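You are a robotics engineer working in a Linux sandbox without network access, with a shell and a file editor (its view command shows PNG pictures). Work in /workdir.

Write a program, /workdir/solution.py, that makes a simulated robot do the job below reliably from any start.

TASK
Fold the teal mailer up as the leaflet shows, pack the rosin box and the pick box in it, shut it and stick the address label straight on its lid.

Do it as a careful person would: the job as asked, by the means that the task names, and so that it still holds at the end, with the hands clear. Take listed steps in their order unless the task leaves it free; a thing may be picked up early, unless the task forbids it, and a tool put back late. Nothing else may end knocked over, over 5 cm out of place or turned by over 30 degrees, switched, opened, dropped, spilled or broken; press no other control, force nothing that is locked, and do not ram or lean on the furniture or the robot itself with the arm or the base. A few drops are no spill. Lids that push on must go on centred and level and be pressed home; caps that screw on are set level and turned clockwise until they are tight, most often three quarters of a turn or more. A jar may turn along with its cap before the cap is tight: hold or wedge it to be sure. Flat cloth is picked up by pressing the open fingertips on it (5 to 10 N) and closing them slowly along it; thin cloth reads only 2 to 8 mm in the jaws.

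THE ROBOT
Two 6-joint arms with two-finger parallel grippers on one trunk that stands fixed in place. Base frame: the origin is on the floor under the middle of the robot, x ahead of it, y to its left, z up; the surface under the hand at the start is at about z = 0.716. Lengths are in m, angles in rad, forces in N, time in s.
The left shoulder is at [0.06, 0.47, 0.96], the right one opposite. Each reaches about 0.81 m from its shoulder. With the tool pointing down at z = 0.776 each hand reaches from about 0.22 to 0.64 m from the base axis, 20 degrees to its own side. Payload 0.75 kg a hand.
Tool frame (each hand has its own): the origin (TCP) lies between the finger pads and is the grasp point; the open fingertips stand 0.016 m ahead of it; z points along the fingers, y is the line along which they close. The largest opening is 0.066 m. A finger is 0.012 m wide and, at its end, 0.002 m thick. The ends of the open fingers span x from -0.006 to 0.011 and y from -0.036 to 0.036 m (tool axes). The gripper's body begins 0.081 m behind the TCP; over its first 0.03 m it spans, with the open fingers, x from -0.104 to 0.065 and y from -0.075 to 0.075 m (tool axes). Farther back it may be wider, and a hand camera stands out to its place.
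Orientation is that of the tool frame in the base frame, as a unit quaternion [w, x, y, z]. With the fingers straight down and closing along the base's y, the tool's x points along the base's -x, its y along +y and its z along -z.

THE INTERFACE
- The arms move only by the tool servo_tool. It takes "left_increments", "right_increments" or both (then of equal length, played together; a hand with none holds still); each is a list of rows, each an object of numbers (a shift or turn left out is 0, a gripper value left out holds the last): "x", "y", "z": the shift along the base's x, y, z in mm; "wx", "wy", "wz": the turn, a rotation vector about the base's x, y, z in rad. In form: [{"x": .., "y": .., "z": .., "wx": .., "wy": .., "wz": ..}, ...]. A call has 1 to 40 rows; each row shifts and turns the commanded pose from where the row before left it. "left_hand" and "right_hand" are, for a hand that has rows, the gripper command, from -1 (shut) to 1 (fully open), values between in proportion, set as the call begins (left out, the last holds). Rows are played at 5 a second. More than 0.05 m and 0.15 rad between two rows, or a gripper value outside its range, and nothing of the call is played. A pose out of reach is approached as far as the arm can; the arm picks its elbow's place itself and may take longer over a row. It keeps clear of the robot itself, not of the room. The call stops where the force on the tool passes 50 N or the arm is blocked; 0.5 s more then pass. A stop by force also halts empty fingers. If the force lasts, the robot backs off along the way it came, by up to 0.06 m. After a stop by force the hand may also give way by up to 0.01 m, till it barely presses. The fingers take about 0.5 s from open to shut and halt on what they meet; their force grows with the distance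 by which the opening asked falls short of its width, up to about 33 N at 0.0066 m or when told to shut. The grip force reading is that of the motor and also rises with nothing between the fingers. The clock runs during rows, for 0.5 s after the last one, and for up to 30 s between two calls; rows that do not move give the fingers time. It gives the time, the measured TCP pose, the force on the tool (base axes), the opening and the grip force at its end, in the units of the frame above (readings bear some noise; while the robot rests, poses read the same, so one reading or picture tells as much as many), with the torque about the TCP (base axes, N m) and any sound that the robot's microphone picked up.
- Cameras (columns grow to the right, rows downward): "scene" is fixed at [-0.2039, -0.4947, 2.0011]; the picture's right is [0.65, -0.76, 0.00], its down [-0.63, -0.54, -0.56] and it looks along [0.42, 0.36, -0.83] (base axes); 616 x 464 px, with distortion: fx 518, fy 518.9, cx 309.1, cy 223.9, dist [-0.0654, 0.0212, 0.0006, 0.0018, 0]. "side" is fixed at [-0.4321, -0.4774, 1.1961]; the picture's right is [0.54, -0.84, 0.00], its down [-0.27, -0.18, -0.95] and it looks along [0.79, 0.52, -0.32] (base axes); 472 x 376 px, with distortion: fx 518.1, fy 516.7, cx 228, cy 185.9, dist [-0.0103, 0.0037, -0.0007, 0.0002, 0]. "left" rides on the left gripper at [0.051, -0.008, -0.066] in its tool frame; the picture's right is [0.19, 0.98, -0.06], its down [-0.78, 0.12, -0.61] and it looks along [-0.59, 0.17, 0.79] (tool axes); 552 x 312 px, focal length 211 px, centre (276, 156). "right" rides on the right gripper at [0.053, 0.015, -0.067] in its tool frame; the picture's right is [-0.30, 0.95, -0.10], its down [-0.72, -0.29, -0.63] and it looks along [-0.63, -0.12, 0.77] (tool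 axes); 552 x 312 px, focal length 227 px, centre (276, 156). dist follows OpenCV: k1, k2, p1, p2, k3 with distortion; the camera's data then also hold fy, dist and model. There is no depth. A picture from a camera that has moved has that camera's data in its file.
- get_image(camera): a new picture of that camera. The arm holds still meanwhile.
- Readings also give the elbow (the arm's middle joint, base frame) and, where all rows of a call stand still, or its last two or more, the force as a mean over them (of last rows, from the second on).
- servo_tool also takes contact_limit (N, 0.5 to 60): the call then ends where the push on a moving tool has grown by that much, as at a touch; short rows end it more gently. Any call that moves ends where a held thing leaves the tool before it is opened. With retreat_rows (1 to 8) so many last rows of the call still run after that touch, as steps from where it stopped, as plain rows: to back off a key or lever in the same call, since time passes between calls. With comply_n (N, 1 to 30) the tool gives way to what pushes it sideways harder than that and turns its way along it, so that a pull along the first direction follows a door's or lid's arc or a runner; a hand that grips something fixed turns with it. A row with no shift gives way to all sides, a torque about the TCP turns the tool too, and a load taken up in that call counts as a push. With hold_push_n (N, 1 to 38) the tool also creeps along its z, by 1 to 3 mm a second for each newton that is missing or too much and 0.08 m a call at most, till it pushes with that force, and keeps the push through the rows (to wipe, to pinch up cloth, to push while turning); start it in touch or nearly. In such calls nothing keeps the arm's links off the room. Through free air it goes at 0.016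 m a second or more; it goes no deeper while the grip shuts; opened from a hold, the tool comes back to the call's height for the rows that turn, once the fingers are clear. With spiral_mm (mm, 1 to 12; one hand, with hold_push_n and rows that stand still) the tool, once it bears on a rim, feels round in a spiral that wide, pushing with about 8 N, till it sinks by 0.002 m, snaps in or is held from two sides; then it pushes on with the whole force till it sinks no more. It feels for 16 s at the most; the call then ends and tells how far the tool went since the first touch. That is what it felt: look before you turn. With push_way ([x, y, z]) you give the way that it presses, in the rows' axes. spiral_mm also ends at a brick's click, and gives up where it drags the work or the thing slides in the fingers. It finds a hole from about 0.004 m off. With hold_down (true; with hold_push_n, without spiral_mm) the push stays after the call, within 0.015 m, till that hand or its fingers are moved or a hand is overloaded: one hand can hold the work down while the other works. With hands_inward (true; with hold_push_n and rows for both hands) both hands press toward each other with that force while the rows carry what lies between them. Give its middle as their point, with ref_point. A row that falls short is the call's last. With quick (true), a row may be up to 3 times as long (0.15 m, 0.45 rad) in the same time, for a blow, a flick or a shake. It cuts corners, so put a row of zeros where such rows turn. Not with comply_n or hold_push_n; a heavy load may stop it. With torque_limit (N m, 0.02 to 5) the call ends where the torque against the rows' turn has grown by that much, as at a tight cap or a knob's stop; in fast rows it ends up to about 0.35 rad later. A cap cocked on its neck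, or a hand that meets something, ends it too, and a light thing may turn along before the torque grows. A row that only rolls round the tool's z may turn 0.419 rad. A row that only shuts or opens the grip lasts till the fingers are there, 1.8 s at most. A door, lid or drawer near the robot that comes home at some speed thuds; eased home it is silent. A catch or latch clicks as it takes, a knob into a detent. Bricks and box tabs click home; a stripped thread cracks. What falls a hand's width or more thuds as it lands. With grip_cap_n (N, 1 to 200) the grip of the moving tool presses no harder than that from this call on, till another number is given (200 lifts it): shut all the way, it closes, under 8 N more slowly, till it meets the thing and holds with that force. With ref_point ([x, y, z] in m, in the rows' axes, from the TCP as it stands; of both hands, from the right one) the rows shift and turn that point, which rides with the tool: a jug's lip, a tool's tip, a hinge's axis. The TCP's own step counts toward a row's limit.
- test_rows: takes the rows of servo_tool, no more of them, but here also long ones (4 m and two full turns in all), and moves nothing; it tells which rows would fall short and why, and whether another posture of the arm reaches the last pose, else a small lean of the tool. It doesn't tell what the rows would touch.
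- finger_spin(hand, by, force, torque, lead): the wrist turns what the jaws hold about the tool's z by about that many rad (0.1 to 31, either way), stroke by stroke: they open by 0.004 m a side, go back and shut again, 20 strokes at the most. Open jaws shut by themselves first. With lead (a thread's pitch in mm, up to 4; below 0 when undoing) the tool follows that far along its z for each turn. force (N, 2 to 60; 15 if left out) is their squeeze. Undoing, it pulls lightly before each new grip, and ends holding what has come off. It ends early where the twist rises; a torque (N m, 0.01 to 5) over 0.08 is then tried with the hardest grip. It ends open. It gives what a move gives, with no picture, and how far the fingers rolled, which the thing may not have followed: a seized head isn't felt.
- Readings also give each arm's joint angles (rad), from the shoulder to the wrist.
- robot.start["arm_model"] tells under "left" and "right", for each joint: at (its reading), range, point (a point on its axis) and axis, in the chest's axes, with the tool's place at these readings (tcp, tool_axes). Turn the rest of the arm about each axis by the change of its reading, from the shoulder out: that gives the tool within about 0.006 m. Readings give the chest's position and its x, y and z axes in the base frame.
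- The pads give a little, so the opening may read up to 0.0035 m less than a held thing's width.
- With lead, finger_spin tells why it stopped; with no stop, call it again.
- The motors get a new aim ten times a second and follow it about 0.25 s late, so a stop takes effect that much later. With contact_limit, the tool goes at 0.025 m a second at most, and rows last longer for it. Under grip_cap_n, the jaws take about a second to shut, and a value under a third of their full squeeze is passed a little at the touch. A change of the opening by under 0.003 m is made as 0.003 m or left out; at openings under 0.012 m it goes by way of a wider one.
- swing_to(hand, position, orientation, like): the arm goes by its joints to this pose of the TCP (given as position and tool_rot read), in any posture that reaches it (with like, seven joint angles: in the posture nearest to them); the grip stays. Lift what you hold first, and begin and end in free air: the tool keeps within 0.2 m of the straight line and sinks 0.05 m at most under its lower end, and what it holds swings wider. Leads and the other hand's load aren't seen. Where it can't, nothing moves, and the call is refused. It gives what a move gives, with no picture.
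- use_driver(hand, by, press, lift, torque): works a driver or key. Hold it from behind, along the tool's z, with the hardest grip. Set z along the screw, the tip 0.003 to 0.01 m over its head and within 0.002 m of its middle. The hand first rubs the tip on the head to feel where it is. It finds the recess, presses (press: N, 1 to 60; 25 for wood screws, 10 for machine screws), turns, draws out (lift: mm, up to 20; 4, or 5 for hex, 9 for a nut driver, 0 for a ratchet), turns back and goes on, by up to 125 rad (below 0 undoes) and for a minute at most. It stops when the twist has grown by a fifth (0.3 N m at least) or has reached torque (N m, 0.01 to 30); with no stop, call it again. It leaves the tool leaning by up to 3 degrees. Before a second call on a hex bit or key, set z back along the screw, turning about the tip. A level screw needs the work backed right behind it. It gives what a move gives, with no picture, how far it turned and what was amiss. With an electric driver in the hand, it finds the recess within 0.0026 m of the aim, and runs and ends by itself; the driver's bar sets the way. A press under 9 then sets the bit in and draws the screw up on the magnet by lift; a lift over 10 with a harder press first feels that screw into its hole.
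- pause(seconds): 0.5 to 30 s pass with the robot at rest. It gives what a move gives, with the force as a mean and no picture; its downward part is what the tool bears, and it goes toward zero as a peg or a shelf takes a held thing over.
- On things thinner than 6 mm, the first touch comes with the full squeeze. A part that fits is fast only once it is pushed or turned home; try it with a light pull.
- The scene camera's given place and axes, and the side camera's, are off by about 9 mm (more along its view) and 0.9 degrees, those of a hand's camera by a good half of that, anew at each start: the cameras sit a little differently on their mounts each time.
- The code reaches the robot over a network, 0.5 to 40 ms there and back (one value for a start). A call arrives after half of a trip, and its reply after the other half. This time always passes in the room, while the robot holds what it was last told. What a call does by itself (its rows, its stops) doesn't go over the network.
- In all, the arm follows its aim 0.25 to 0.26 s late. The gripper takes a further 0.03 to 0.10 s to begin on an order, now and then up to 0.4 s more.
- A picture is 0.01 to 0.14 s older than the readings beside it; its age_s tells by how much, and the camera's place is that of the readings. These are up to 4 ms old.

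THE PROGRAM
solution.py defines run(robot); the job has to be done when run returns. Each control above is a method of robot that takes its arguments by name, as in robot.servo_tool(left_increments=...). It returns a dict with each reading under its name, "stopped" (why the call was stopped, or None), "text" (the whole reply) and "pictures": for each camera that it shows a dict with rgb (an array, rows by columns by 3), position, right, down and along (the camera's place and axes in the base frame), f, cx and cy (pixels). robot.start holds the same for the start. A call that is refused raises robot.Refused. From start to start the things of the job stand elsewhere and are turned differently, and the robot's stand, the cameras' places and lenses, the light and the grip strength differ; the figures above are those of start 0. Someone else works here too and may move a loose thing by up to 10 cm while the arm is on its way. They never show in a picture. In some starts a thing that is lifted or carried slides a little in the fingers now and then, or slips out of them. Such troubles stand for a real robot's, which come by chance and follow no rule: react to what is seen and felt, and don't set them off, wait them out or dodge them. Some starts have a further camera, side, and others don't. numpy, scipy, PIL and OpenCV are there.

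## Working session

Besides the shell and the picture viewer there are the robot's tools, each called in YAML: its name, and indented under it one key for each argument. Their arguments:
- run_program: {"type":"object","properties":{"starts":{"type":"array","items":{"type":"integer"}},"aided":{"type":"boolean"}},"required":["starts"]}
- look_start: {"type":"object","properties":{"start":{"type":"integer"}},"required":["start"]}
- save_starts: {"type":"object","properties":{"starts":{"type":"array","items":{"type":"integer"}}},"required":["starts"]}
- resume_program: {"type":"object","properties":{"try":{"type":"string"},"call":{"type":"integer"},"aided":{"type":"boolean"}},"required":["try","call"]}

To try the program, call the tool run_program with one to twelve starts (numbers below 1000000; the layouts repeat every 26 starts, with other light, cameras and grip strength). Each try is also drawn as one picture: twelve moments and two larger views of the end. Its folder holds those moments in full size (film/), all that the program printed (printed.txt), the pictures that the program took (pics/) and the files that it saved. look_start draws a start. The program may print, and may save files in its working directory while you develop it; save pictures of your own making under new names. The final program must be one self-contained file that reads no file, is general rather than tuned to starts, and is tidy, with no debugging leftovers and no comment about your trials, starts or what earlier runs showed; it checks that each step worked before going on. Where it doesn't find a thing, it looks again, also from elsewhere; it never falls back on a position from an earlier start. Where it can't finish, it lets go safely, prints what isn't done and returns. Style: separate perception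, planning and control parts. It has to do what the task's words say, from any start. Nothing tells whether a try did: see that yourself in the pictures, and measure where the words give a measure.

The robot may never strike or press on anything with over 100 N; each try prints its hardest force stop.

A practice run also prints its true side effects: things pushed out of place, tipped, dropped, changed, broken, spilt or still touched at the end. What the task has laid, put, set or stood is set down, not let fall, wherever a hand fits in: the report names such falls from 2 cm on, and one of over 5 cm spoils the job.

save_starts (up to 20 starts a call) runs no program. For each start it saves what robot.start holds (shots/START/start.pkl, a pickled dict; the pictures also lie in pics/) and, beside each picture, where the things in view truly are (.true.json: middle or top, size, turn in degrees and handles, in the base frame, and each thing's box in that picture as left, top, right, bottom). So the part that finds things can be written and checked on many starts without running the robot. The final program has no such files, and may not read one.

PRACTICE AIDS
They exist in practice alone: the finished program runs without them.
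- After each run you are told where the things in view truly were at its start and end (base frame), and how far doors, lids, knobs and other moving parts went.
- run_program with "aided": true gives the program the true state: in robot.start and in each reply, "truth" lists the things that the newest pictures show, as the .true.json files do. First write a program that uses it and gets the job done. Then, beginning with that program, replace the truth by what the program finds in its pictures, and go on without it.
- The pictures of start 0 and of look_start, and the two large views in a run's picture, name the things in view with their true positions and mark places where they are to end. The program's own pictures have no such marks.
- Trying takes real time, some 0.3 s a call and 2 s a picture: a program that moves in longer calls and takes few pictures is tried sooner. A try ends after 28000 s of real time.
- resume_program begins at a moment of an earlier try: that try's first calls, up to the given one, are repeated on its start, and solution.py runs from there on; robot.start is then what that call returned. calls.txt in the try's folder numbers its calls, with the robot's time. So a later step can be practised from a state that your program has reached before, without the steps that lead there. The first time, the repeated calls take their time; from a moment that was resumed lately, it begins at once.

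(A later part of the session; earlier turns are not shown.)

```bash
cd /workdir && cat src/g_job.py
```

```text
# ======================================================================================
# The job
# ======================================================================================

CALIBRATION = (Place(40, 50, 170, fore=-5, twist=90), Place(30, -10, 130, out=15, twist=63), Place(10, 40, 110),
               Place(115, 10, 70, out=25), Place(120, -50, 75, fore=-10, twist=-59), Place(100, -40, 60, out=10),
               Place(110, 60, 65, out=30, twist=90), Place(120, 0, 90, out=-5, twist=121),
               Place(100, -20, 200, out=10, fore=12, twist=100))
OVERLOOK = (Place(200, -45, 210), Place(350, -45, 210), Place(500, -65, 210))
TRIES = 5

# What shows that a step worked: the degrees at which its creases usually rest and by how much they may fall short,
# the number of tabs that have clicked home by then, and the box that is in the mailer.
# A step that was cut short is done again, unless it can be done only once and has worked all the same.
# The step that lays the label also names the grip by which it is taken.
Step = namedtuple("Step", "words skill hands creases short clicks box once grip", defaults=({}, 0, 0, None, False, None))


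class Job(Handling):
    def __init__(self, robot):
        world = World(robot.start)
        super().__init__(world, Arms(robot, world))
        self.done = 0

    def agenda(self):
        """The steps that are still to do, in the leaflet's order."""
        things = self.bench.things if self.bench else {}
        takers = {name: [plan_box_grip(self.room, name, things[name])[1]] if name in things else HANDS for name in BOXES}
        nearer = "left" if "feeder" in things and things["feeder"].p[1] > 0 else "right"
        labeller, grip = plan_label_grip(self.room, things["feeder"])[1:] if "feeder" in things else (nearer, LABEL_GRIPS[0])
        return [
            Step("raise the back wall", "raise_back_wall", HANDS, {"back": 41}, 16, once=True),
            Step("raise the front wall", "raise_front_wall", HANDS, {"front": 41}, 16, once=True),
            Step("fold the back wall", "fold_back_wall", HANDS, {"back": 90}, 11),
            Step("fold the front wall", "fold_front_wall", HANDS, {"front": 89}, 11),
            *[Step(f"fold the {side} ears in", "fold_ears", [side], {f"{side} front ear": 94, f"{side} back ear": 94}, 35)
              for side in HANDS],
            *[Step(f"roll the {side} side wall in", "fold_side", [side],
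                   {f"{side} {part}": 90 for part in ("outer", "top", "inner")}, 20, clicks, once=True)
              for side, clicks in zip(HANDS, (2, 4))],
            *[Step(f"pack the {name}", "pack", takers[name], box=name, once=True) for name in BOX_SEATS],
            Step("fold the tuck flap", "fold_tuck", HANDS, {"tuck": 56}, 18),
            *[Step(f"fold the lid's {side} wing", "fold_wing", [side], {f"{side} wing": 94}, 16) for side in HANDS[::-1]],
            Step("shut the lid", "shut_lid", HANDS, {"lid": 91}, 8),
            Step("find the label", "find_label", [nearer]),
            Step("lay the label on the lid", "lay_label", [labeller], grip=grip),
            Step("press the label down", "press_label", [OTHER[labeller]]),
        ][self.done:]

    # ---- looking -----------------------------------------------------------------------

    def tour(self, hand, hands, places):
        """A picture from each of the places that the hand can reach."""
        for place in places:
            try:
                hands.fly(hand, place, opening=66)
            except Trouble:
                continue
            yield self.arms.look(hand)
        self.ahead().fly(hand, ASIDE)

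    def overlook(self):
        """Pictures of the whole table."""
        views = [view for hand in HANDS for view in self.tour(hand, self.ahead(), OVERLOOK)]
        return views + [self.arms.look(camera) for camera in self.world.fixed]

    def calibrate(self):
        """Learn the errors of arms and cameras from views of the flat blank. Gives the widest of these views."""
        world, arms = self.world, self.arms
        arms.move({hand: self.ahead().poses(hand, [ASIDE]) for hand in HANDS}, free=True)
        views = [arms.look(camera) for camera in (*world.fixed, *HANDS)]
        score, pose = locate_blank(world, views)
        if score <= 0.5:
            score, pose = locate_blank(world, self.overlook())
        self.check(score > 0.5, "the mailer is not in sight")
        world.assume_mailer(pose, 12 * MM, 0.05)
        wide = {view.camera: view for view in views}
        for camera in world.fixed:
            world.see_mailer(wide[camera])
        over = self.ahead(*np.clip(pose([0, 0.03, 0])[:2], (0.32, -0.08), (0.37, 0.06)))
        for hand in HANDS:
            for count, view in enumerate(self.tour(hand, over, CALIBRATION)):
                if count < 2:
                    world.see_fingers(view)
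                good, sought = world.see_mailer(view, 0.45)
                if good < 0.45 * sought:
                    self.survey(hand)
                wide[hand] = view
        return list(wide.values())

    def look_around(self, earlier=()):
        """Find the things on the table from above."""
        bench, views = self.bench, self.overlook()
        bench.map_table([*views, *earlier])
        if earlier:
            bench.find_stand()
            bench.find_wall()
        bench.find_feeder(views)
        for name in self.loose_boxes():
            bench.find_box(name, views)

    def loose_boxes(self):
        return [step.box for step in self.agenda() if step.box]

    def prepare(self):
        views = self.calibrate()
        self.bench = Bench(self.world, views)
        self.look_around(views)

    # ---- making room -------------------------------------------------------------------

    def clear_boxes(self, busy):
        """Carry the boxes out of the work area. Returns whether any lay in it."""
        things = self.bench.things
        grips = {name: plan_box_grip(self.room, name, things[name]) for name in self.loose_boxes()
                 if name in things and busy.query(things[name].p[:2])[0] < np.hypot(*BOXES[name][:2]) / 2 + 0.025}
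        for name in sorted(grips, key=lambda name: -grips[name][0]):
            hand = grips[name][1]
            self.take_box(hand, name)
            spot = plan_parking(self.room, self.bench, busy, name, hand, things[name]) or things[name]
            self.move_box(hand, spot)
            things[name] = spot
        return bool(grips)

    def make_room(self, steps):
        """Clear the boxes away and slide the mailer until the first of the steps has room. Gives the hand for it."""
        sweeps, drags = rehearse(self.world, steps)
        for _ in range(5):
            plan = plan_stations(self.room, sweeps, drags)
            station, hand = plan[0]
            if (station or not steps[0].box) and self.clear_boxes(work_area(self.world, plan, sweeps)) and not station:
                self.park()
            if not station:
                break
            for goal in plan_slide(self.room, station):
                self.drag(goal)
        return hand

    # ---- doing the steps ---------------------------------------------------------------

    def back_off(self):
        """Set down what is held, let go, and draw the hands out the way that they point; a hand that holds the mailer goes last."""
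        for hand, (frame, width) in list(self.carried.items()):
            with suppress(Trouble):
                if abs(self.grip(hand, 0) - width) < 5:
                    self.arms.move({hand: self.world.tip(hand).shifted(40 * MM * EZ)}, carrying=True)
                    self.move_box(hand, frame)
        self.carried.clear()
        for hand in sorted(HANDS, key=self.force):
            tip = self.world.tip(hand)
            clear = tip.shifted(10 * MM * EZ - 75 * MM * tip.R[:, 2])
            with suppress(Trouble):
                self.arms.move({hand: [tip, tip.shifted(4 * MM * EZ), clear]}, speed=0.06,
                               grip={hand: self.world.opening[hand] + 22 * MM}, grip_cap_n=200)
            with suppress(Trouble):
                self.ahead().fly(hand, ASIDE, opening=66)

    def inspect(self, step):
        """Look whether the step has had its effect. Gives the pictures."""
        self.expect(step.creases, 4)
        doubtful = step.creases and not 0 < step.clicks <= self.clicks()
        views = self.survey(*HANDS, guesses=[{name: share * angle for name, angle in step.creases.items()}
                                             for share in (0.05, 0.55) if doubtful])
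        for name, angle in step.creases.items():
            self.check(self.angle(name) > angle - step.short, f"the {name} crease is at {self.angle(name):.0f} degrees")
        self.check(self.clicks() >= step.clicks, "a tab has not clicked into its slot")
        self.check(not step.box or self.bench.packed(step.box), f"the {step.box} is not in the mailer")
        return views

    def recover(self, step, begun):
        """Get clear and take stock after some trouble. Returns whether the step can count as done."""
        self.back_off()
        with suppress(Trouble):
            self.survey(*HANDS, guesses=[step.creases] * begun)
        try:
            self.look_around()
            self.park()
            return begun and bool(self.inspect(step)) and step.once
        except Trouble:
            return False

    def do_next_step(self):
        begun = False
        for tries_left in reversed(range(TRIES)):
            steps = self.agenda()
            try:
                hand = self.make_room(steps)
                begun = True
                self.perform(steps[0], hand)
                views = self.inspect(steps[0])
                for name in set(self.loose_boxes()) - {steps[0].box}:
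                    self.bench.follow_box(name, views)
                break
            except Trouble as trouble:
                if not tries_left:
                    raise
                print(f"Trying again to {steps[0].words}: {trouble}.")
                if self.recover(steps[0], begun):
                    break
        self.done += 1

    def work(self):
        self.prepare()
        while self.agenda():
            self.do_next_step()


def run(robot):
    job = Job(robot)
    try:
        job.work()
        print("Done: the mailer is folded, packed, shut and labelled.")
    except (Trouble, robot.Refused) as trouble:
        job.back_off()
        print(f"Stopped: {trouble}. Not done: {', '.join(step.words for step in job.agenda())}.")
```

```bash
cd /workdir && cat src/e_planning.py
```

```text
# ======================================================================================
# Planning
# ======================================================================================

SIDE = {"left": -1, "right": 1}
OTHER = {"left": "right", "right": "left"}


class Place:
    """A fingertip pose in the mailer's frame, written for the right hand (mm, degrees).

    The left hand takes the mirror image. Upright, the fingers close along y, with the camera
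    outward; twist turns the camera toward the front; then the hand leans outward by out and
    toward the front by fore, and swings round toward the front by swing. The point lies aside of the fingers' middle along their closing
    line: +33 is the far finger's tip when fully open. There the hand presses down, inward and
    toward the front with so many newtons.
    """

    def __init__(self, x, y, z, out=0.0, fore=0.0, twist=0.0, aside=0.0, swing=0.0, press=0.0, inward=0.0, forward=0.0):
        self.values = dict(x=x, y=y, z=z, out=out, fore=fore, twist=twist, aside=aside, swing=swing,
                           press=press, inward=inward, forward=forward)

    def but(self, **changes):
        return Place(**{**self.values, **changes})

    def moved(self, **changes):
        return self.but(**{key: self.values[key] + change for key, change in changes.items()})

    def pose(self, hand):
        x, y, z, out, fore, twist, aside, swing, *_ = self.values.values()
        turn = rotation(-EZ * swing * DEG) @ rotation(EX * fore * DEG) @ rotation(EY * out * DEG) @ rotation(-EZ * twist * DEG)
        mirror = np.array([SIDE[hand], 1, 1])
        camera, fingers = mirror * turn[:, 0], -mirror * turn[:, 2]
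        return Pose(mirror * ([x, y, z] - aside * turn[:, 1]) * MM, np.c_[camera, cross(fingers, camera), fingers])

    def wrench(self, hand):
        """Force, and torque about the middle of the fingertips."""
        force = -np.array([SIDE[hand] * self.values["inward"], self.values["forward"], self.values["press"]])
        return np.array([force, cross(self.but(aside=0).pose(hand).p - self.pose(hand).p, force)])


def polar(radius, degrees):
    return radius * np.array([np.cos(degrees * DEG), np.sin(degrees * DEG)])


class Sweep:
    """The room that hands and card take up during some work, in the frame of the thing worked on."""

    def __init__(self, tracks, card=(), cell=12 * MM):
        """tracks: for each hand, its fingertip poses with the opening at each; card: further points."""
        self.tools, points = {}, [np.reshape(card, (-1, 3))]
        for hand, track in tracks.items():
            self.tools[hand] = [pose * TIP.inverse() for pose, _ in track]
            for (before, _), (pose, opening) in zip(track[:1] + track, track):
                twist, hull = pose.twist_to(before), hand_hull(opening)
                steps = int(np.linalg.norm(twist[:3]) / 0.02 + np.linalg.norm(twist[3:]) / 0.2) + 1
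                points += [pose.nudged(twist * step / steps)(hull) for step in range(steps)]
        points = np.vstack(points)
        points = points[points[:, 2].argsort()]
        self.points = points[np.unique(np.round(points[:, :2] / cell), axis=0, return_index=True)[1]]

    @staticmethod
    def of(hand, places, opening):
        return Sweep({hand: [(place.pose(hand), opening * MM) for place in places]}, cell=4 * MM)


class Obstacle:
    """An upright block on the table; its front may lean back."""

    def __init__(self, pose, size, slant=0.0):
        self.to_own, self.size, self.slant = pose.inverse(), size, slant

    def distance(self, points):
        x, y, z = np.moveaxis(self.to_own(points), -1, 0)
        width, depth, height = self.size
        front = z * np.sin(self.slant) - (y + depth / 2) * np.cos(self.slant)
        gaps = np.array([np.abs(x) - width / 2, np.maximum(y - depth / 2, front), z - height])
        return np.linalg.norm(np.maximum(gaps, 0), axis=0) + np.minimum(gaps.max(axis=0), 0)


class Room:
    """Judges where work can be done."""

    def __init__(self, world, things):
        self.world = world
        shapes = {"stand": (STAND, STAND_SLANT), "feeder": (FEEDER,), **{name: (size,) for name, size in BOXES.items()}}
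        self.obstacles = {name: Obstacle(pose, *shapes[name]) for name, pose in things.items() if name in shapes}
        self.obstacles["robot's deck"] = Obstacle(Pose(), DECK)
        for hand, arm in world.arms.items():
            self.obstacles[f"{hand} arm's foot"] = Obstacle(Pose(arm.points[0] * EY), (2 * 0.156, 0.19, 0.905))
        if "feeder" in things:
            self.obstacles["label"] = Obstacle(things["feeder"] * LABEL_ON_FEEDER, (*LABEL, 0))
        if "wall" in things:
            self.obstacles["wall"] = Obstacle(things["wall"] * Pose(EY / 2), (3, 1, 1))

    def margins(self, sweep, frames, without=()):
        """With the sweep in each of the frames: the room to spare to each obstacle and to each arm's limits."""
        origins, turns = np.array([frame.p for frame in frames])[:, None], np.array([frame.R for frame in frames])
        points = origins + sweep.points @ turns.transpose(0, 2, 1)
        margins = {name: obstacle.distance(points).min(axis=1) for name, obstacle in self.obstacles.items() if name not in without}
        for hand, tools in sweep.tools.items():
            positions = origins + np.array([tool.p for tool in tools]) @ turns.transpose(0, 2, 1)
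            margins[hand] = 0.1 * self.world.arms[hand].ease(positions, turns[:, None] @ [tool.R for tool in tools]).min(axis=1)
        return margins

    def margin(self, sweep, frames, without=()):
        return np.min(list(self.margins(sweep, frames, without).values()), axis=0)


def way_between(start, goal):
    return [start.toward(goal, share) for share in np.linspace(0, 1, 7)]


def apart(pose, other):
    """How far the mailer's edges are from each other in two poses."""
    return np.linalg.norm(pose.twist_to(other) * [1, 1, 0, 0, 0, 0.15])


DRAG_ROOM = 22 * MM


def plan_stations(room, sweeps, drags):
    """Where the mailer should lie for each of the coming steps (None: where it is), and which hand does it.

    For each step, sweeps has its sweep for each hand that may do it, and drags has each hand's choice of sweeps
    in sliding the mailer before it. Tight places are weighed against more sliding.
    """
    def tightness(margins, enough):
        return (np.maximum(enough - np.max(margins, axis=0), 0) / (9 * MM)) ** 2

    here = room.world.mailer
    stations = [here] + [Pose([x, y, here.p[2]]).turned(yaw * DEG) for x in np.arange(0.31, 0.42, 0.015)
                         for y in np.arange(-0.12, 0.125, 0.02) for yaw in range(-114, -65, 8)]
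    spots = np.array([np.r_[station.p[:2], 0.25 * station.yaw] for station in stations])
    sliding = 1 + 5 * np.linalg.norm(spots - spots[:, None], axis=2) - np.eye(len(stations))
    awkward = 8 * np.sum((spots - [0.375, 0, -np.pi / 8]) ** 2, axis=1)
    cost, choices = 0, []
    for options, choices_of_hands in zip(sweeps[::-1], drags[::-1]):
        margins = np.array([room.margin(sweep, stations, BOXES) for sweep in options.values()])
        cramped = sum(tightness([room.margin(sweep, stations, BOXES) for sweep in choice], DRAG_ROOM) for choice in choices_of_hands)
        total = sliding + (sliding > 0) * (cramped + cramped[:, None]) + cost + awkward + tightness(margins, 16 * MM)
        cost = total.min(axis=1)
        choices.insert(0, (total.argmin(axis=1), np.array(list(options))[margins.argmax(axis=0)]))
    plan, at = [], 0
    for best_next, best_hand in choices:
        plan.append((None if best_next[at] == at else stations[best_next[at]], str(best_hand[best_next[at]])))
        at = best_next[at]
    return plan


def plan_slide(room, goal):
    """The stations by which the mailer slides to the goal clear of the other things."""
    here, card = room.world.mailer, Sweep({}, card_points(room.world.creases))
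    if room.margin(card, way_between(here, goal)[1:], BOXES).min() > 8 * MM:
        return [goal]

    def worth(via):
        frames = way_between(here, via)[1:] + way_between(via, goal)
        return min(room.margin(card, frames, BOXES).min(), 12 * MM) - 0.03 * np.linalg.norm(via.p - (here.p + goal.p) / 2)

    shifts = np.linspace(-0.06, 0.06, 5)
    return [max((Pose((here.p + goal.p) / 2 + [x, y, 0], here.toward(goal, share).R)
                 for x in shifts for y in shifts for share in (0.5, 0.1, 0.9)), key=worth), goal]


def roomiest(room, hand, options, frames, enough):
    """Of a hand's options (places, opening), the first with room enough in all the frames, else the least tight."""
    return max(options, key=lambda option: min(room.margin(Sweep.of(hand, *option), frames).min(), enough))


BOX_GRIP = Place(0, 0, 7, fore=10, twist=-90)
BOX_LIFT = 32


def plan_box_grip(room, name, pose, hands=HANDS):
    """The room to spare, the hand and the way round in which a box is best taken."""
    frames = [pose.turned(turn * DEG) for turn in ((0, 180, 90, 270) if BOXES[name][0] == BOXES[name][1] else (0, 180))]
    options = []
    for hand in hands:
        margins = room.margin(Sweep.of(hand, [BOX_GRIP, BOX_GRIP.moved(z=120)], BOXES[name][0] / MM + 18), frames, [name])
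        options += [(min(margin, 20 * MM), hand, frame) for margin, frame in zip(margins, frames)]
    return max(options, key=lambda option: option[0])


def work_area(world, plan, sweeps):
    """Points low over the table that the mailer or a hand will pass."""
    here, card, points = world.mailer, Sweep({}, card_points(world.creases)).points, []
    for (station, hand), options in zip(plan, sweeps):
        if station:
            points += [frame(card) for frame in way_between(here, station)]
        here = station or here
        points.append(here(options[hand].points))
    points = np.vstack(points)
    return cKDTree(points[points[:, 2] < world.table + 35 * MM, :2])


def plan_parking(room, bench, busy, name, hand, start):
    """The nearest spot of bare table outside the work area to which the hand can carry a box."""
    bare = (bench.bare > 0) | (np.linalg.norm(bench.chart.points - start.p, axis=2) < 0.06)
    spots = bench.chart.points[::4, ::4][cv2.blur(bare.astype(np.float32), (25, 25))[::4, ::4] > 0.97]
    spots = spots[(busy.query(spots[:, :2])[0] > 0.085) & (np.linalg.norm(spots - start.p, axis=1) < 0.45)]
    frames = [Pose(spot, start.R).turned(turn * DEG) for spot in spots for turn in (0, -40, 40, -80, 80)]
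    if not frames:
        return None
    margins = room.margin(Sweep.of(hand, [BOX_GRIP, BOX_GRIP.moved(z=120)], 66), frames, [name])
    margins = np.minimum(margins, room.margin(Sweep({}, rectangle(BOXES[name], 0.015)), frames, [name]))
    costs = [np.linalg.norm(start.twist_to(frame) * [1, 1, 1, 0, 0, 0.1]) for frame in frames] - 30 * np.minimum(margins, 20 * MM)

    def carrying_room(frame):
        track = [(each * BOX_GRIP.moved(z=BOX_LIFT).pose(hand), FULL_OPENING) for each in way_between(start, frame)[1:]]
        return min(room.margin(Sweep({hand: track}), [Pose()], BOXES)[0], 8 * MM)

    return max((frames[index] for index in costs.argsort()[:40]), key=carrying_room)


LABEL_GRIPS = [Place(18, -36, 0, out=out, twist=90, swing=swing) for out, swing in ((70, 18), (62, 9), (48, 3), (42, 18))]
LABEL_VIEWS = [Place(-10, -10, 75, fore=-8, twist=90), Place(45, -5, 65, out=46, fore=-10, twist=90),
               Place(20, 10, 75, out=32, fore=-14, twist=90), Place(40, -45, 45, out=38, twist=90, swing=24),
               Place(55, -42, 38, out=52, twist=90, swing=16)]


def plan_label_views(room, hand, label):
    """The two best places that the hand can look at the label from."""
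    return sorted(LABEL_VIEWS, key=lambda place: -min(room.margin(Sweep.of(hand, [place], 66), [label])[0], 16 * MM))[:2]


def label_approach(grip):
    x, y = polar(28, -grip.values["swing"])
    return grip.moved(x=1.6 * x, y=1.6 * y, z=45), grip.moved(x=x, y=y, z=3), grip


def plan_label_grip(room, feeder, enough=20 * MM):
    """Whether a hand gets at the label past the robot's deck; that hand, and its flattest grip that does."""
    options = [(hand, grip) for grip in LABEL_GRIPS for hand in sorted(HANDS, key=lambda hand: SIDE[hand] * feeder.p[1])]
    margins = [room.margin(Sweep.of(hand, label_approach(grip), 20), [feeder * LABEL_ON_FEEDER], ("feeder", "label", *BOXES))[0]
               for hand, grip in options]
    return max(margins) > 0.8 * enough, *options[np.minimum(margins, enough).argmax()]


def plan_nudge(room, hand, feeder):
    """The poses through which a push on its near corner swings the feeder: a little beyond the first where the label can be taken."""
    arc = [feeder * Pose.about(-0.16 * SIDE[hand] * EX, EZ, SIDE[hand] * angle * DEG) for angle in range(0, 23, 2)]
    return arc[:4 + next((i for i, pose in enumerate(arc) if plan_label_grip(room, pose)[0]), len(arc))]
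```

```bash
cd /workdir && sed -n 1,380p src/f_skills.py
```

```text
# ======================================================================================
# Skills: what the hands do
# ======================================================================================

ASIDE = Place(300, -85, 260)
PARKED = Place(225, -72, 150, out=12, fore=10, twist=20)
BITE = 57.5         # an opening (mm) a little short of a flap's length, so that a finger that slips stops soon
HOLD_FORCE = 38     # as the robot reads it, with the joints' friction
HOLD_FLOOR = Place(40, -15, 5, out=44)
HOLD_MIDDLE = Place(0, 15, 5, out=44)
HOLD_FLAP = Place(146, 0, 5, out=44)
HOLD_WALL = Place(72, -12, 69, out=74)
HOLD_RIM = Place(86.5, -4, 69, out=60)
BOX_SEATS = {"pick box": Pose([27 * MM, 1 * MM, CARD / 2]), "rosin box": Pose([-29 * MM, 1 * MM, CARD / 2])}
LABEL_SEAT = Pose([18 * MM, 1 * MM, 64.5 * MM])
LABEL_WATCH = Place(75, 0, 43, out=8)


class Hands:
    """Moves the hands through places in a frame: the mailer's, unless another is given."""

    def __init__(self, world, arms):
        self.world, self.arms, self.bench, self.frame = world, arms, None, None

    @property
    def room(self):
        return Room(self.world, self.bench.things)

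    def at(self, frame):
        twin = copy.copy(self)
        twin.frame = frame
        return twin

    def ahead(self, x=0.385, y=0.0):
        """The hands in the frame that a mailer lying square in front of the robot would have."""
        return self.at(Pose([x, y, self.world.mailer.p[2]]).turned(-np.pi / 2))

    def poses(self, hand, places):
        return [(self.frame or self.world.mailer) * place.pose(hand) for place in places]

    def go(self, hand, *places, opening=None, **options):
        turn = (self.frame or self.world.mailer).R
        self.arms.move({hand: self.poses(hand, places)}, push={hand: [(place.wrench(hand) @ turn.T).ravel() for place in places]},
                       grip=None if opening is None else {hand: opening * MM}, **options)

    def fly(self, hand, first, *places, opening=None, **options):
        poses = self.poses(hand, (first, *places))
        self.arms.move({hand: self.arms.swing(hand, poses[0]) + poses[1:]}, speed=0.2, free=True,
                       grip=None if opening is None else {hand: opening * MM}, **options)

    def settle(self, hand, *places, within=1.5, opening=None, **options):
        self.arms.reach({hand: self.poses(hand, places)}, within * MM,
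                        grip=None if opening is None else {hand: opening * MM}, **options)

    def park(self):
        for hand in HANDS:
            options = [([PARKED.moved(x=x, y=y)], 66) for x, y in ((0, 0), (-40, -40), (40, 0), (0, 50), (-70, -70))]
            self.fly(hand, *roomiest(self.room, hand, options, [self.world.mailer], 10 * MM)[0], opening=66)

    def give_way(self, hand, frame):
        """Draw an idle hand aside, if the other would meet it when working in the frame."""
        outward = 0.26 - SIDE[hand] * frame.p[1]
        if outward > -SIDE[hand] * self.world.tip(hand).p[1]:
            self.ahead().fly(hand, ASIDE.but(x=outward / MM))

    def point(self, hand, place):
        """Where the point of the hand that the place speaks of is now (mailer's frame, mm, as for the right hand)."""
        on_hand = place.pose(hand).inverse()(place.but(aside=0).pose(hand).p)
        return (self.world.mailer.inverse() * self.world.tip(hand))(on_hand) * [SIDE[hand], 1, 1] / MM

    def grip(self, hand, opening, **options):
        return self.arms.grip(hand, opening * MM, **options) / MM

    def force(self, hand):
        return self.arms.force(hand)

    def wait(self, seconds):
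        self.arms.robot.pause(seconds=seconds)

    def clicks(self):
        return self.arms.heard.count("click")

    def survey(self, *hands, guesses=()):
        """Find the mailer and its creases anew, with the fixed cameras and those of these hands."""
        views = [self.arms.look(camera) for camera in (*self.world.fixed, *hands)]
        raised = ["front"] if self.angle("front") > 15 else []
        raised += ["back", "lid", "tuck", "left wing", "right wing"] if self.angle("back") > 15 else []
        guesses = [{name: self.angle(name) for name in raised} | guess for guess in ({}, *guesses)]
        self.check(self.world.find_mailer(views, list(filter(None, guesses))), "the mailer does not look as it should")
        return views

    def aim(self, hand):
        """A last look before the hand touches the mailer."""
        before = self.world.mailer
        self.survey(hand)
        self.check(apart(before, self.world.mailer) < 25 * MM, "the mailer has moved")

    def expect(self, degrees, spread=8):
        self.world.assume_creases(degrees, spread)

    def angle(self, crease):
        return self.world.creases[crease] / DEG

    def check(self, condition, complaint):
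        if not condition:
            raise Trouble(complaint)


class Folding(Hands):
    """The folding steps. Each begins and ends with both hands parked beside the mailer."""

    def stands(self, side):
        return bool(self.angle(side + " outer") > 70)

    def hold_place(self, hand):
        return HOLD_WALL if self.stands(hand) else HOLD_FLAP

    @staticmethod
    def above(place):
        return place.moved(x=60, y=-15, z=30) if place.values["z"] > 50 else place.moved(x=5, z=100)

    def hold(self, hand, place=None):
        place = place or self.hold_place(hand)
        self.fly(hand, self.above(place), place.moved(z=10), opening=50 if place is HOLD_WALL else 60)
        press = 10
        self.go(hand, place, place.but(press=press), speed=0.04)
        self.check(self.point(hand, place)[2] < place.values["z"] + 12, "the holding hand met something on its way down")
        for _ in range(2):
            press += (HOLD_FORCE - self.force(hand)) / 2.5
            self.go(hand, place.but(press=press))

    def unhold(self, hand, place=None):
        place = place or self.hold_place(hand)
        self.go(hand, place, place.moved(z=5), place.moved(z=15), self.above(place))
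        self.fly(hand, PARKED, opening=66)

    def let_go(self, hand, held=None):
        self.fly(hand, PARKED, opening=66)
        self.unhold(OTHER[hand], held)

    def pinch(self, bias, hand, pivot, lean, way, force=23):
        """One finger presses at the pivot, the other bites a flat flap's edge and lifts it. Returns whether it held.

        The hand leans onto the biting finger by bias degrees, so that it gets the whole edge.
        """
        def leaning(angle, opening=66, press=0):
            return pivot.but(**{lean: way * angle}, press=press, aside=np.sign(pivot.values["aside"]) * opening / 2)

        self.fly(hand, pivot.moved(z=100), pivot.moved(z=30), opening=66)
        self.aim(hand)
        self.settle(hand, pivot.moved(z=5))
        self.go(hand, pivot, pivot.but(press=16), speed=0.03)
        card = self.point(hand, pivot)[2]
        self.go(hand, leaning(-4.2, press=16))
        table = self.point(hand, leaning(0, -66))[2]
        level = np.clip((table - card - CARD / MM) / 132 / DEG, -3, -2.2) - bias
        self.go(hand, leaning(level, press=15), leaning(level, press=force))
        self.grip(hand, BITE, grip_cap_n=9)
        lifting = [leaning(level + lift, 61, force + lift) for lift in np.arange(0.3, 2, 0.3)]
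        pivot = pivot.moved(**{"y": -3 * way} if lean == "fore" else {"x": -3})
        self.go(hand, *lifting, *[leaning(angle, 61, force + 1) for angle in range(23)])
        opening = self.grip(hand, BITE)
        self.go(hand, leaning(22, press=8), leaning(22), leaning(22).moved(z=5), leaning(22).moved(z=60), opening=66, grip_cap_n=200)
        return BITE + 0.7 < opening < 64.5

    def pinch_up(self, *how):
        """Raise a flat flap by the few degrees that let a finger under it."""
        for bias in (0.4, 0.8, 0.6, 0.5):
            if self.pinch(bias, *how):
                break

    def raise_back_wall(self, hand):
        """Hook a finger behind the back ear and lift the wall by it."""
        self.hold(OTHER[hand], HOLD_FLOOR)
        if self.angle("back") < 10:
            self.pinch_up(hand, Place(100, 51.3, 1.5, aside=-33), "fore", 1, 30)
            self.expect({"back": 4, hand + " back ear": 0}, 3)
        raised = self.angle("back")
        reach, height = polar(65.2, raised)
        hook = Place(107, 54 + reach, max(height - 10, -1), out=5, fore=-6, aside=27)
        self.fly(hand, hook.moved(z=60), hook.moved(z=40), opening=54)
        self.aim(hand)
        self.settle(hand, hook.moved(z=15), hook.moved(z=3))
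        path = [hook.but(press=3), hook.moved(y=-9, forward=2.5), hook.moved(y=-9, z=1, forward=2.5)]
        for angle in np.linspace(raised + 11, 88, 7):
            fore = max(-6, angle - 68)
            reach, height = polar(61, angle) - polar(np.interp(angle, (45, 75), (2, 7)), 85 + fore)
            path.append(hook.but(x=105, y=51 + reach, z=height, fore=fore, out=np.interp(angle, (15, 60), (5, 22)), forward=2.5))
        self.go(hand, *path)
        self.wait(6)
        back = [place.moved(y=1, z=4).but(forward=0) for place in path[:-5:-1]]
        self.go(hand, *back, back[-1].moved(x=8, z=31), back[-1].moved(x=70, y=-30, z=71))
        self.expect({hand + " back ear": 10})
        self.let_go(hand, HOLD_FLOOR)

    @staticmethod
    def pushing_front(angle):
        reach, height = polar(61, angle) - polar(13, max(angle, 60)) - polar(1.5, angle + 90)
        return Place(-5, -52 - reach, height, out=8, fore=np.interp(angle, (30, 150), (5, 30)), aside=-22)

    def raise_front_wall(self, hand):
        """Hook a finger before the wall and lift it, near the holding hand so that the blank does not swivel."""
        if self.angle("front") < 10:
            self.pinch_up(hand, Place(99, -51.3, 1.5, aside=33), "fore", -1)
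            self.expect({"front": 6}, 4)
        raised = self.angle("front")
        reach, height = polar(61, raised)
        hook = Place(55, -60.3 - reach, max(height - 13, -1), out=8, fore=5, aside=-33)
        path = [self.pushing_front(angle).but(x=55, aside=-33, forward=-1) for angle in np.linspace(raised + 19, 85, 7)]
        self.fly(hand, hook.moved(x=45, z=60), opening=66)
        self.hold(OTHER[hand], HOLD_MIDDLE)
        self.fly(hand, hook.moved(z=60))
        self.aim(hand)
        self.settle(hand, hook.moved(z=20), hook.moved(z=3))
        self.go(hand, hook.but(press=3), hook.moved(y=12, forward=-1.5), *path, speed=0.1)
        self.wait(4)
        self.go(hand, path[-1].but(y=-70, z=55), path[-1].but(y=-78, z=75), path[-1].but(x=150, y=-80, z=100), speed=0.1)
        self.let_go(hand, HOLD_MIDDLE)

    def fold_back_wall(self, hand):
        def pushing(angle):
            reach, height = polar(np.interp(angle, (45, 110), (90, 63)), angle) - polar(4, angle + 90)
            return Place(np.interp(angle, (45, 110), (66, 71)), 54 + reach, height, out=np.interp(angle, (130, 160), (66, 58)))

        self.hold(OTHER[hand])
        behind = pushing(45).but(y=180, z=32, out=64)
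        self.fly(hand, behind.moved(x=120, y=-60, z=70), opening=0)
        self.aim(hand)
        self.go(hand, behind.moved(x=85, z=10), behind, free=True)
        self.go(hand, behind.but(y=155, z=58), *map(pushing, np.linspace(45, 163, 14)), pushing(163).but(press=4))
        self.wait(20)
        self.go(hand, *map(pushing, np.linspace(150, 75, 7)), pushing(75).moved(y=35), pushing(75).moved(x=110, y=35, z=20))
        self.expect({"left back ear": -15, "right back ear": -15})
        self.expect({"lid": 0, "tuck": 0, "left wing": 0, "right wing": 0}, 3)
        self.let_go(hand)

    def fold_front_wall(self, hand):
        pushing = self.pushing_front
        self.hold(OTHER[hand])
        for _ in range(3):
            raised = min(self.angle("front"), 70)
            before, start = self.world.mailer, pushing(raised).moved(y=-14)
            self.fly(hand, start.but(z=85), opening=44)
            self.aim(hand)
            self.settle(hand, start.moved(z=20), start.moved(z=3))
            self.go(hand, start, *map(pushing, np.arange(raised, 136, 10)), speed=0.1)
            self.go(hand, *map(pushing, range(140, 166, 5)), *[pushing(165).but(press=press) for press in (1, 2, 3, 4)])
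            self.wait(12)
            self.go(hand, *map(pushing, range(165, 94, -10)), pushing(85).but(y=-70, z=55), pushing(85).but(y=-78, z=75),
                    pushing(85).but(x=100, y=-80, z=100), speed=0.15)
            self.expect({"front": 87, "left front ear": -20, "right front ear": -20}, 12)
            self.survey(hand, guesses=[{"front": 45}])
            if before.inverse()(self.world.mailer.p)[1] < 14 * MM:   # else the mailer gave way, and the push fell short
                break
        self.let_go(hand)

    def fold_ears(self, hand):
        self.hold(OTHER[hand])
        self.aim(hand)
        for end in (1, -1):
            track = ((36, -26, 10, 46), (39, 0, 11, 47), (34, 22, 19, 52), (25, 35, 26, 55), (12, 40, 32, 58),
                     (-3, 38, 35, 60), (-16, 31, 36, 61), (-23, 19, 37, 62))
            path = [Place(90 + x, end * (54 - y), z, out=out, aside=-24 * end) for x, y, z, out in track]
            start = path[0].but(x=100, y=106 * end, z=16, out=50, aside=0)
            self.fly(hand, start.moved(x=55, z=100), start.moved(x=30, z=50), start, opening=0)
            self.go(hand, start.but(x=115, y=96 * end), path[0].but(aside=0), path[1].but(aside=0))
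            self.go(hand, path[2], opening=48)
            self.go(hand, *path[3:], speed=0.03)
            pinch = path[-1].but(y=end * 50, aside=0)
            self.go(hand, pinch, pinch, pinch, opening=9)
            self.wait(2)
            self.go(hand, *path[:2:-1], path[3].moved(x=22, z=15), path[3].moved(x=30, z=85), opening=48)
        self.expect({"front": 85, "back": 84}, 4)
        self.let_go(hand)

    def roll_side(self, hand):
        """Curl the side over and press its top flat, so that all three creases keep some of their bend."""
        if self.angle(hand + " inner") < 45:
            self.pinch_up(hand, Place(159, 0, 1.5, twist=-90, aside=33), "out", -1)
            self.expect({hand + " inner": 6}, 4)
        hook = Place(227, -8, 3, out=4, fore=4, twist=-90, aside=-33)
        self.fly(hand, hook.moved(z=45), opening=66)
        self.hold(OTHER[hand])
        self.aim(hand)
        self.go(hand, hook, free=True)
        curl = ((216, 3), (211, 22), (200, 45), (180, 73), (150, 92), (115, 104), (85, 104))
        self.go(hand, *[hook.but(x=x, z=z, fore=np.interp(x, (120, 200), (16, 4))) for x, z in curl])
        self.go(hand, hook.but(x=140, z=125, fore=16), hook.but(x=240, y=-20, z=135))
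        top = Place(62, 15, 74, out=72)
        self.fly(hand, top.but(x=215, z=130, out=25), top.but(x=200, z=62, out=30), opening=14)
        self.go(hand, top.but(x=165, z=62, out=38), top.but(x=135, z=80, out=50), top.but(x=100, z=98, out=66), top.but(x=70, z=97), top.but(z=85, press=2),
                top.but(press=10), speed=0.08)
        self.go(hand, top.but(z=68, press=20))
        self.wait(8)
        self.go(hand, top, top.moved(z=20), top.moved(x=80, z=50), top.moved(x=150, y=-30, z=70))
        self.expect({hand + " outer": 50, hand + " top": 53, hand + " inner": 36})

    def square_front(self, hand):
        """Nudge the front wall upright: if it leans out, its ears' corners prop up the side walls' tops."""
        nudge = Place(35, -53, 50, out=10, fore=10, aside=-22)
        self.fly(hand, nudge.but(x=120, y=-75, z=125), nudge.but(y=-78, z=90), nudge.but(y=-78), opening=44)
        self.go(hand, nudge, nudge, nudge.but(y=-70), speed=0.04)
        self.go(hand, nudge.but(y=-72, z=90), nudge.but(x=120, y=-70, z=125))

    def lock_side(self, hand):
        def pushing(angle):
            reach, height = polar(np.interp(angle, (50, 80), (62, 54)), angle) + polar(2.5, angle - 90)
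            return Place(93.2 + reach, -3, height, out=17, fore=8, twist=-90, aside=-25)

        def squeezing(lean, opening, depth):
            place = pushing(90).but(out=lean, aside=-opening / 2)
            x, z = np.array([96, 64.5]) - polar(depth, 90 - lean) - polar(0.089 * depth * (lean < 0), -lean)
            return place.but(x=max(x, 97) if lean > 0 else x, z=z)

        enough = 2 + 2 * self.stands(OTHER[hand])
        shut, astride = squeezing(-19, 21, 36), Place(89, -3, 32, out=-15, fore=8, twist=-90)
        if self.stands(hand):
            self.fly(hand, astride.but(x=130, y=-20, z=120, out=0), astride.but(z=80, out=0), squeezing(-10, 50, 20), opening=50)
        else:
            self.fly(hand, pushing(30).moved(x=80, z=100), pushing(30).moved(x=35, z=30), opening=50)
            self.go(hand, *map(pushing, (45, 55, 65, 76, 88)), squeezing(8, 50, 12), squeezing(-10, 50, 20))
        for lean, opening, depth in ((-24, 42, 32), (-24, 33, 34), (-22, 26, 35), (-19, 0, 36)):
            self.go(hand, squeezing(lean, max(opening, 21), depth), opening=opening)
        self.go(hand, shut, opening=0, grip_cap_n=8)
        for force in (12, 18, 23, 28, 33):
            if self.clicks() < enough:
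                self.go(hand, shut.but(press=force, inward=-3))
        self.go(hand, shut.moved(z=4))
        self.go(hand, astride, opening=40, grip_cap_n=200)
        self.go(hand, astride.but(z=45, out=-8), astride.but(z=80, out=0), astride.but(x=130, y=-20, z=120, out=0))
        self.check(self.clicks() >= enough, "the tabs did not click into their slots")

    def fold_side(self, hand):
        if self.angle(hand + " outer") < 25:
            self.roll_side(hand)
        else:
            self.hold(OTHER[hand])
            self.aim(hand)
        if not self.stands(OTHER[hand]):
            self.square_front(hand)
        self.lock_side(hand)
        self.expect({f"{hand} {end} ear": 90 for end in ("front", "back")}, 1)
        self.expect({"front": 89, "back": 89}, 2)
        self.let_go(hand)

    def fold_tuck(self, hand):
        """Take the tuck flap by its side edge and roll it over, leaving it springy enough to hold the lid shut."""
        self.hold(OTHER[hand])
        self.aim(hand)
        _, y, z = panel_poses(Pose(), self.world.creases)["tuck"](PANELS["tuck"].pivot) / MM
        first = max(0, self.angle("back") + self.angle("lid") + self.angle("tuck") - 90)

        def rolled(angle):
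            up, ahead = polar(32, angle)
            return Place(54, y - ahead, z + up, out=90, twist=180, fore=angle)

        self.fly(hand, rolled(first).but(x=150, y=0, z=230), rolled(first).but(x=105), opening=40)
        self.settle(hand, rolled(first))
        self.grip(hand, 0)
        self.go(hand, *[rolled(angle).moved(fore=min(angle, 12)) for angle in np.linspace(first + 10, 112, 11)], opening=0)
        self.go(hand, *map(rolled, np.linspace(102, 56, 6)))
        self.go(hand, rolled(56), rolled(56), rolled(56).but(x=100), rolled(56).moved(x=110, y=-30), opening=36)
        self.expect({hand + " wing": -8})
        self.expect({"lid": 0}, 4)
        self.let_go(hand)

    def fold_wing(self, hand):
        self.hold(OTHER[hand])
        self.aim(hand)
        _, y, z = panel_poses(Pose(), self.world.creases)["lid"]([0, 172 * MM, 0]) / MM
        track = ((42, 0), (37, 23), (27, 37), (13, 43), (-3, 41), (-17, 33), (-24, 20))
        path = [Place(82 + x, y - ahead, z, out=72, aside=-24) for x, ahead in track]
        start = path[0].but(y=y + 22, aside=0)
        self.fly(hand, start.moved(x=70, y=-50, z=20), start.moved(x=40), start, opening=0)
        self.go(hand, path[0].but(aside=0))
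        self.go(hand, path[1], opening=48)
        self.go(hand, *path[2:], speed=0.04)
        pinch = path[-1].but(y=y - 4, aside=0)
        self.go(hand, pinch, pinch, pinch, opening=9)
        self.wait(1)
```

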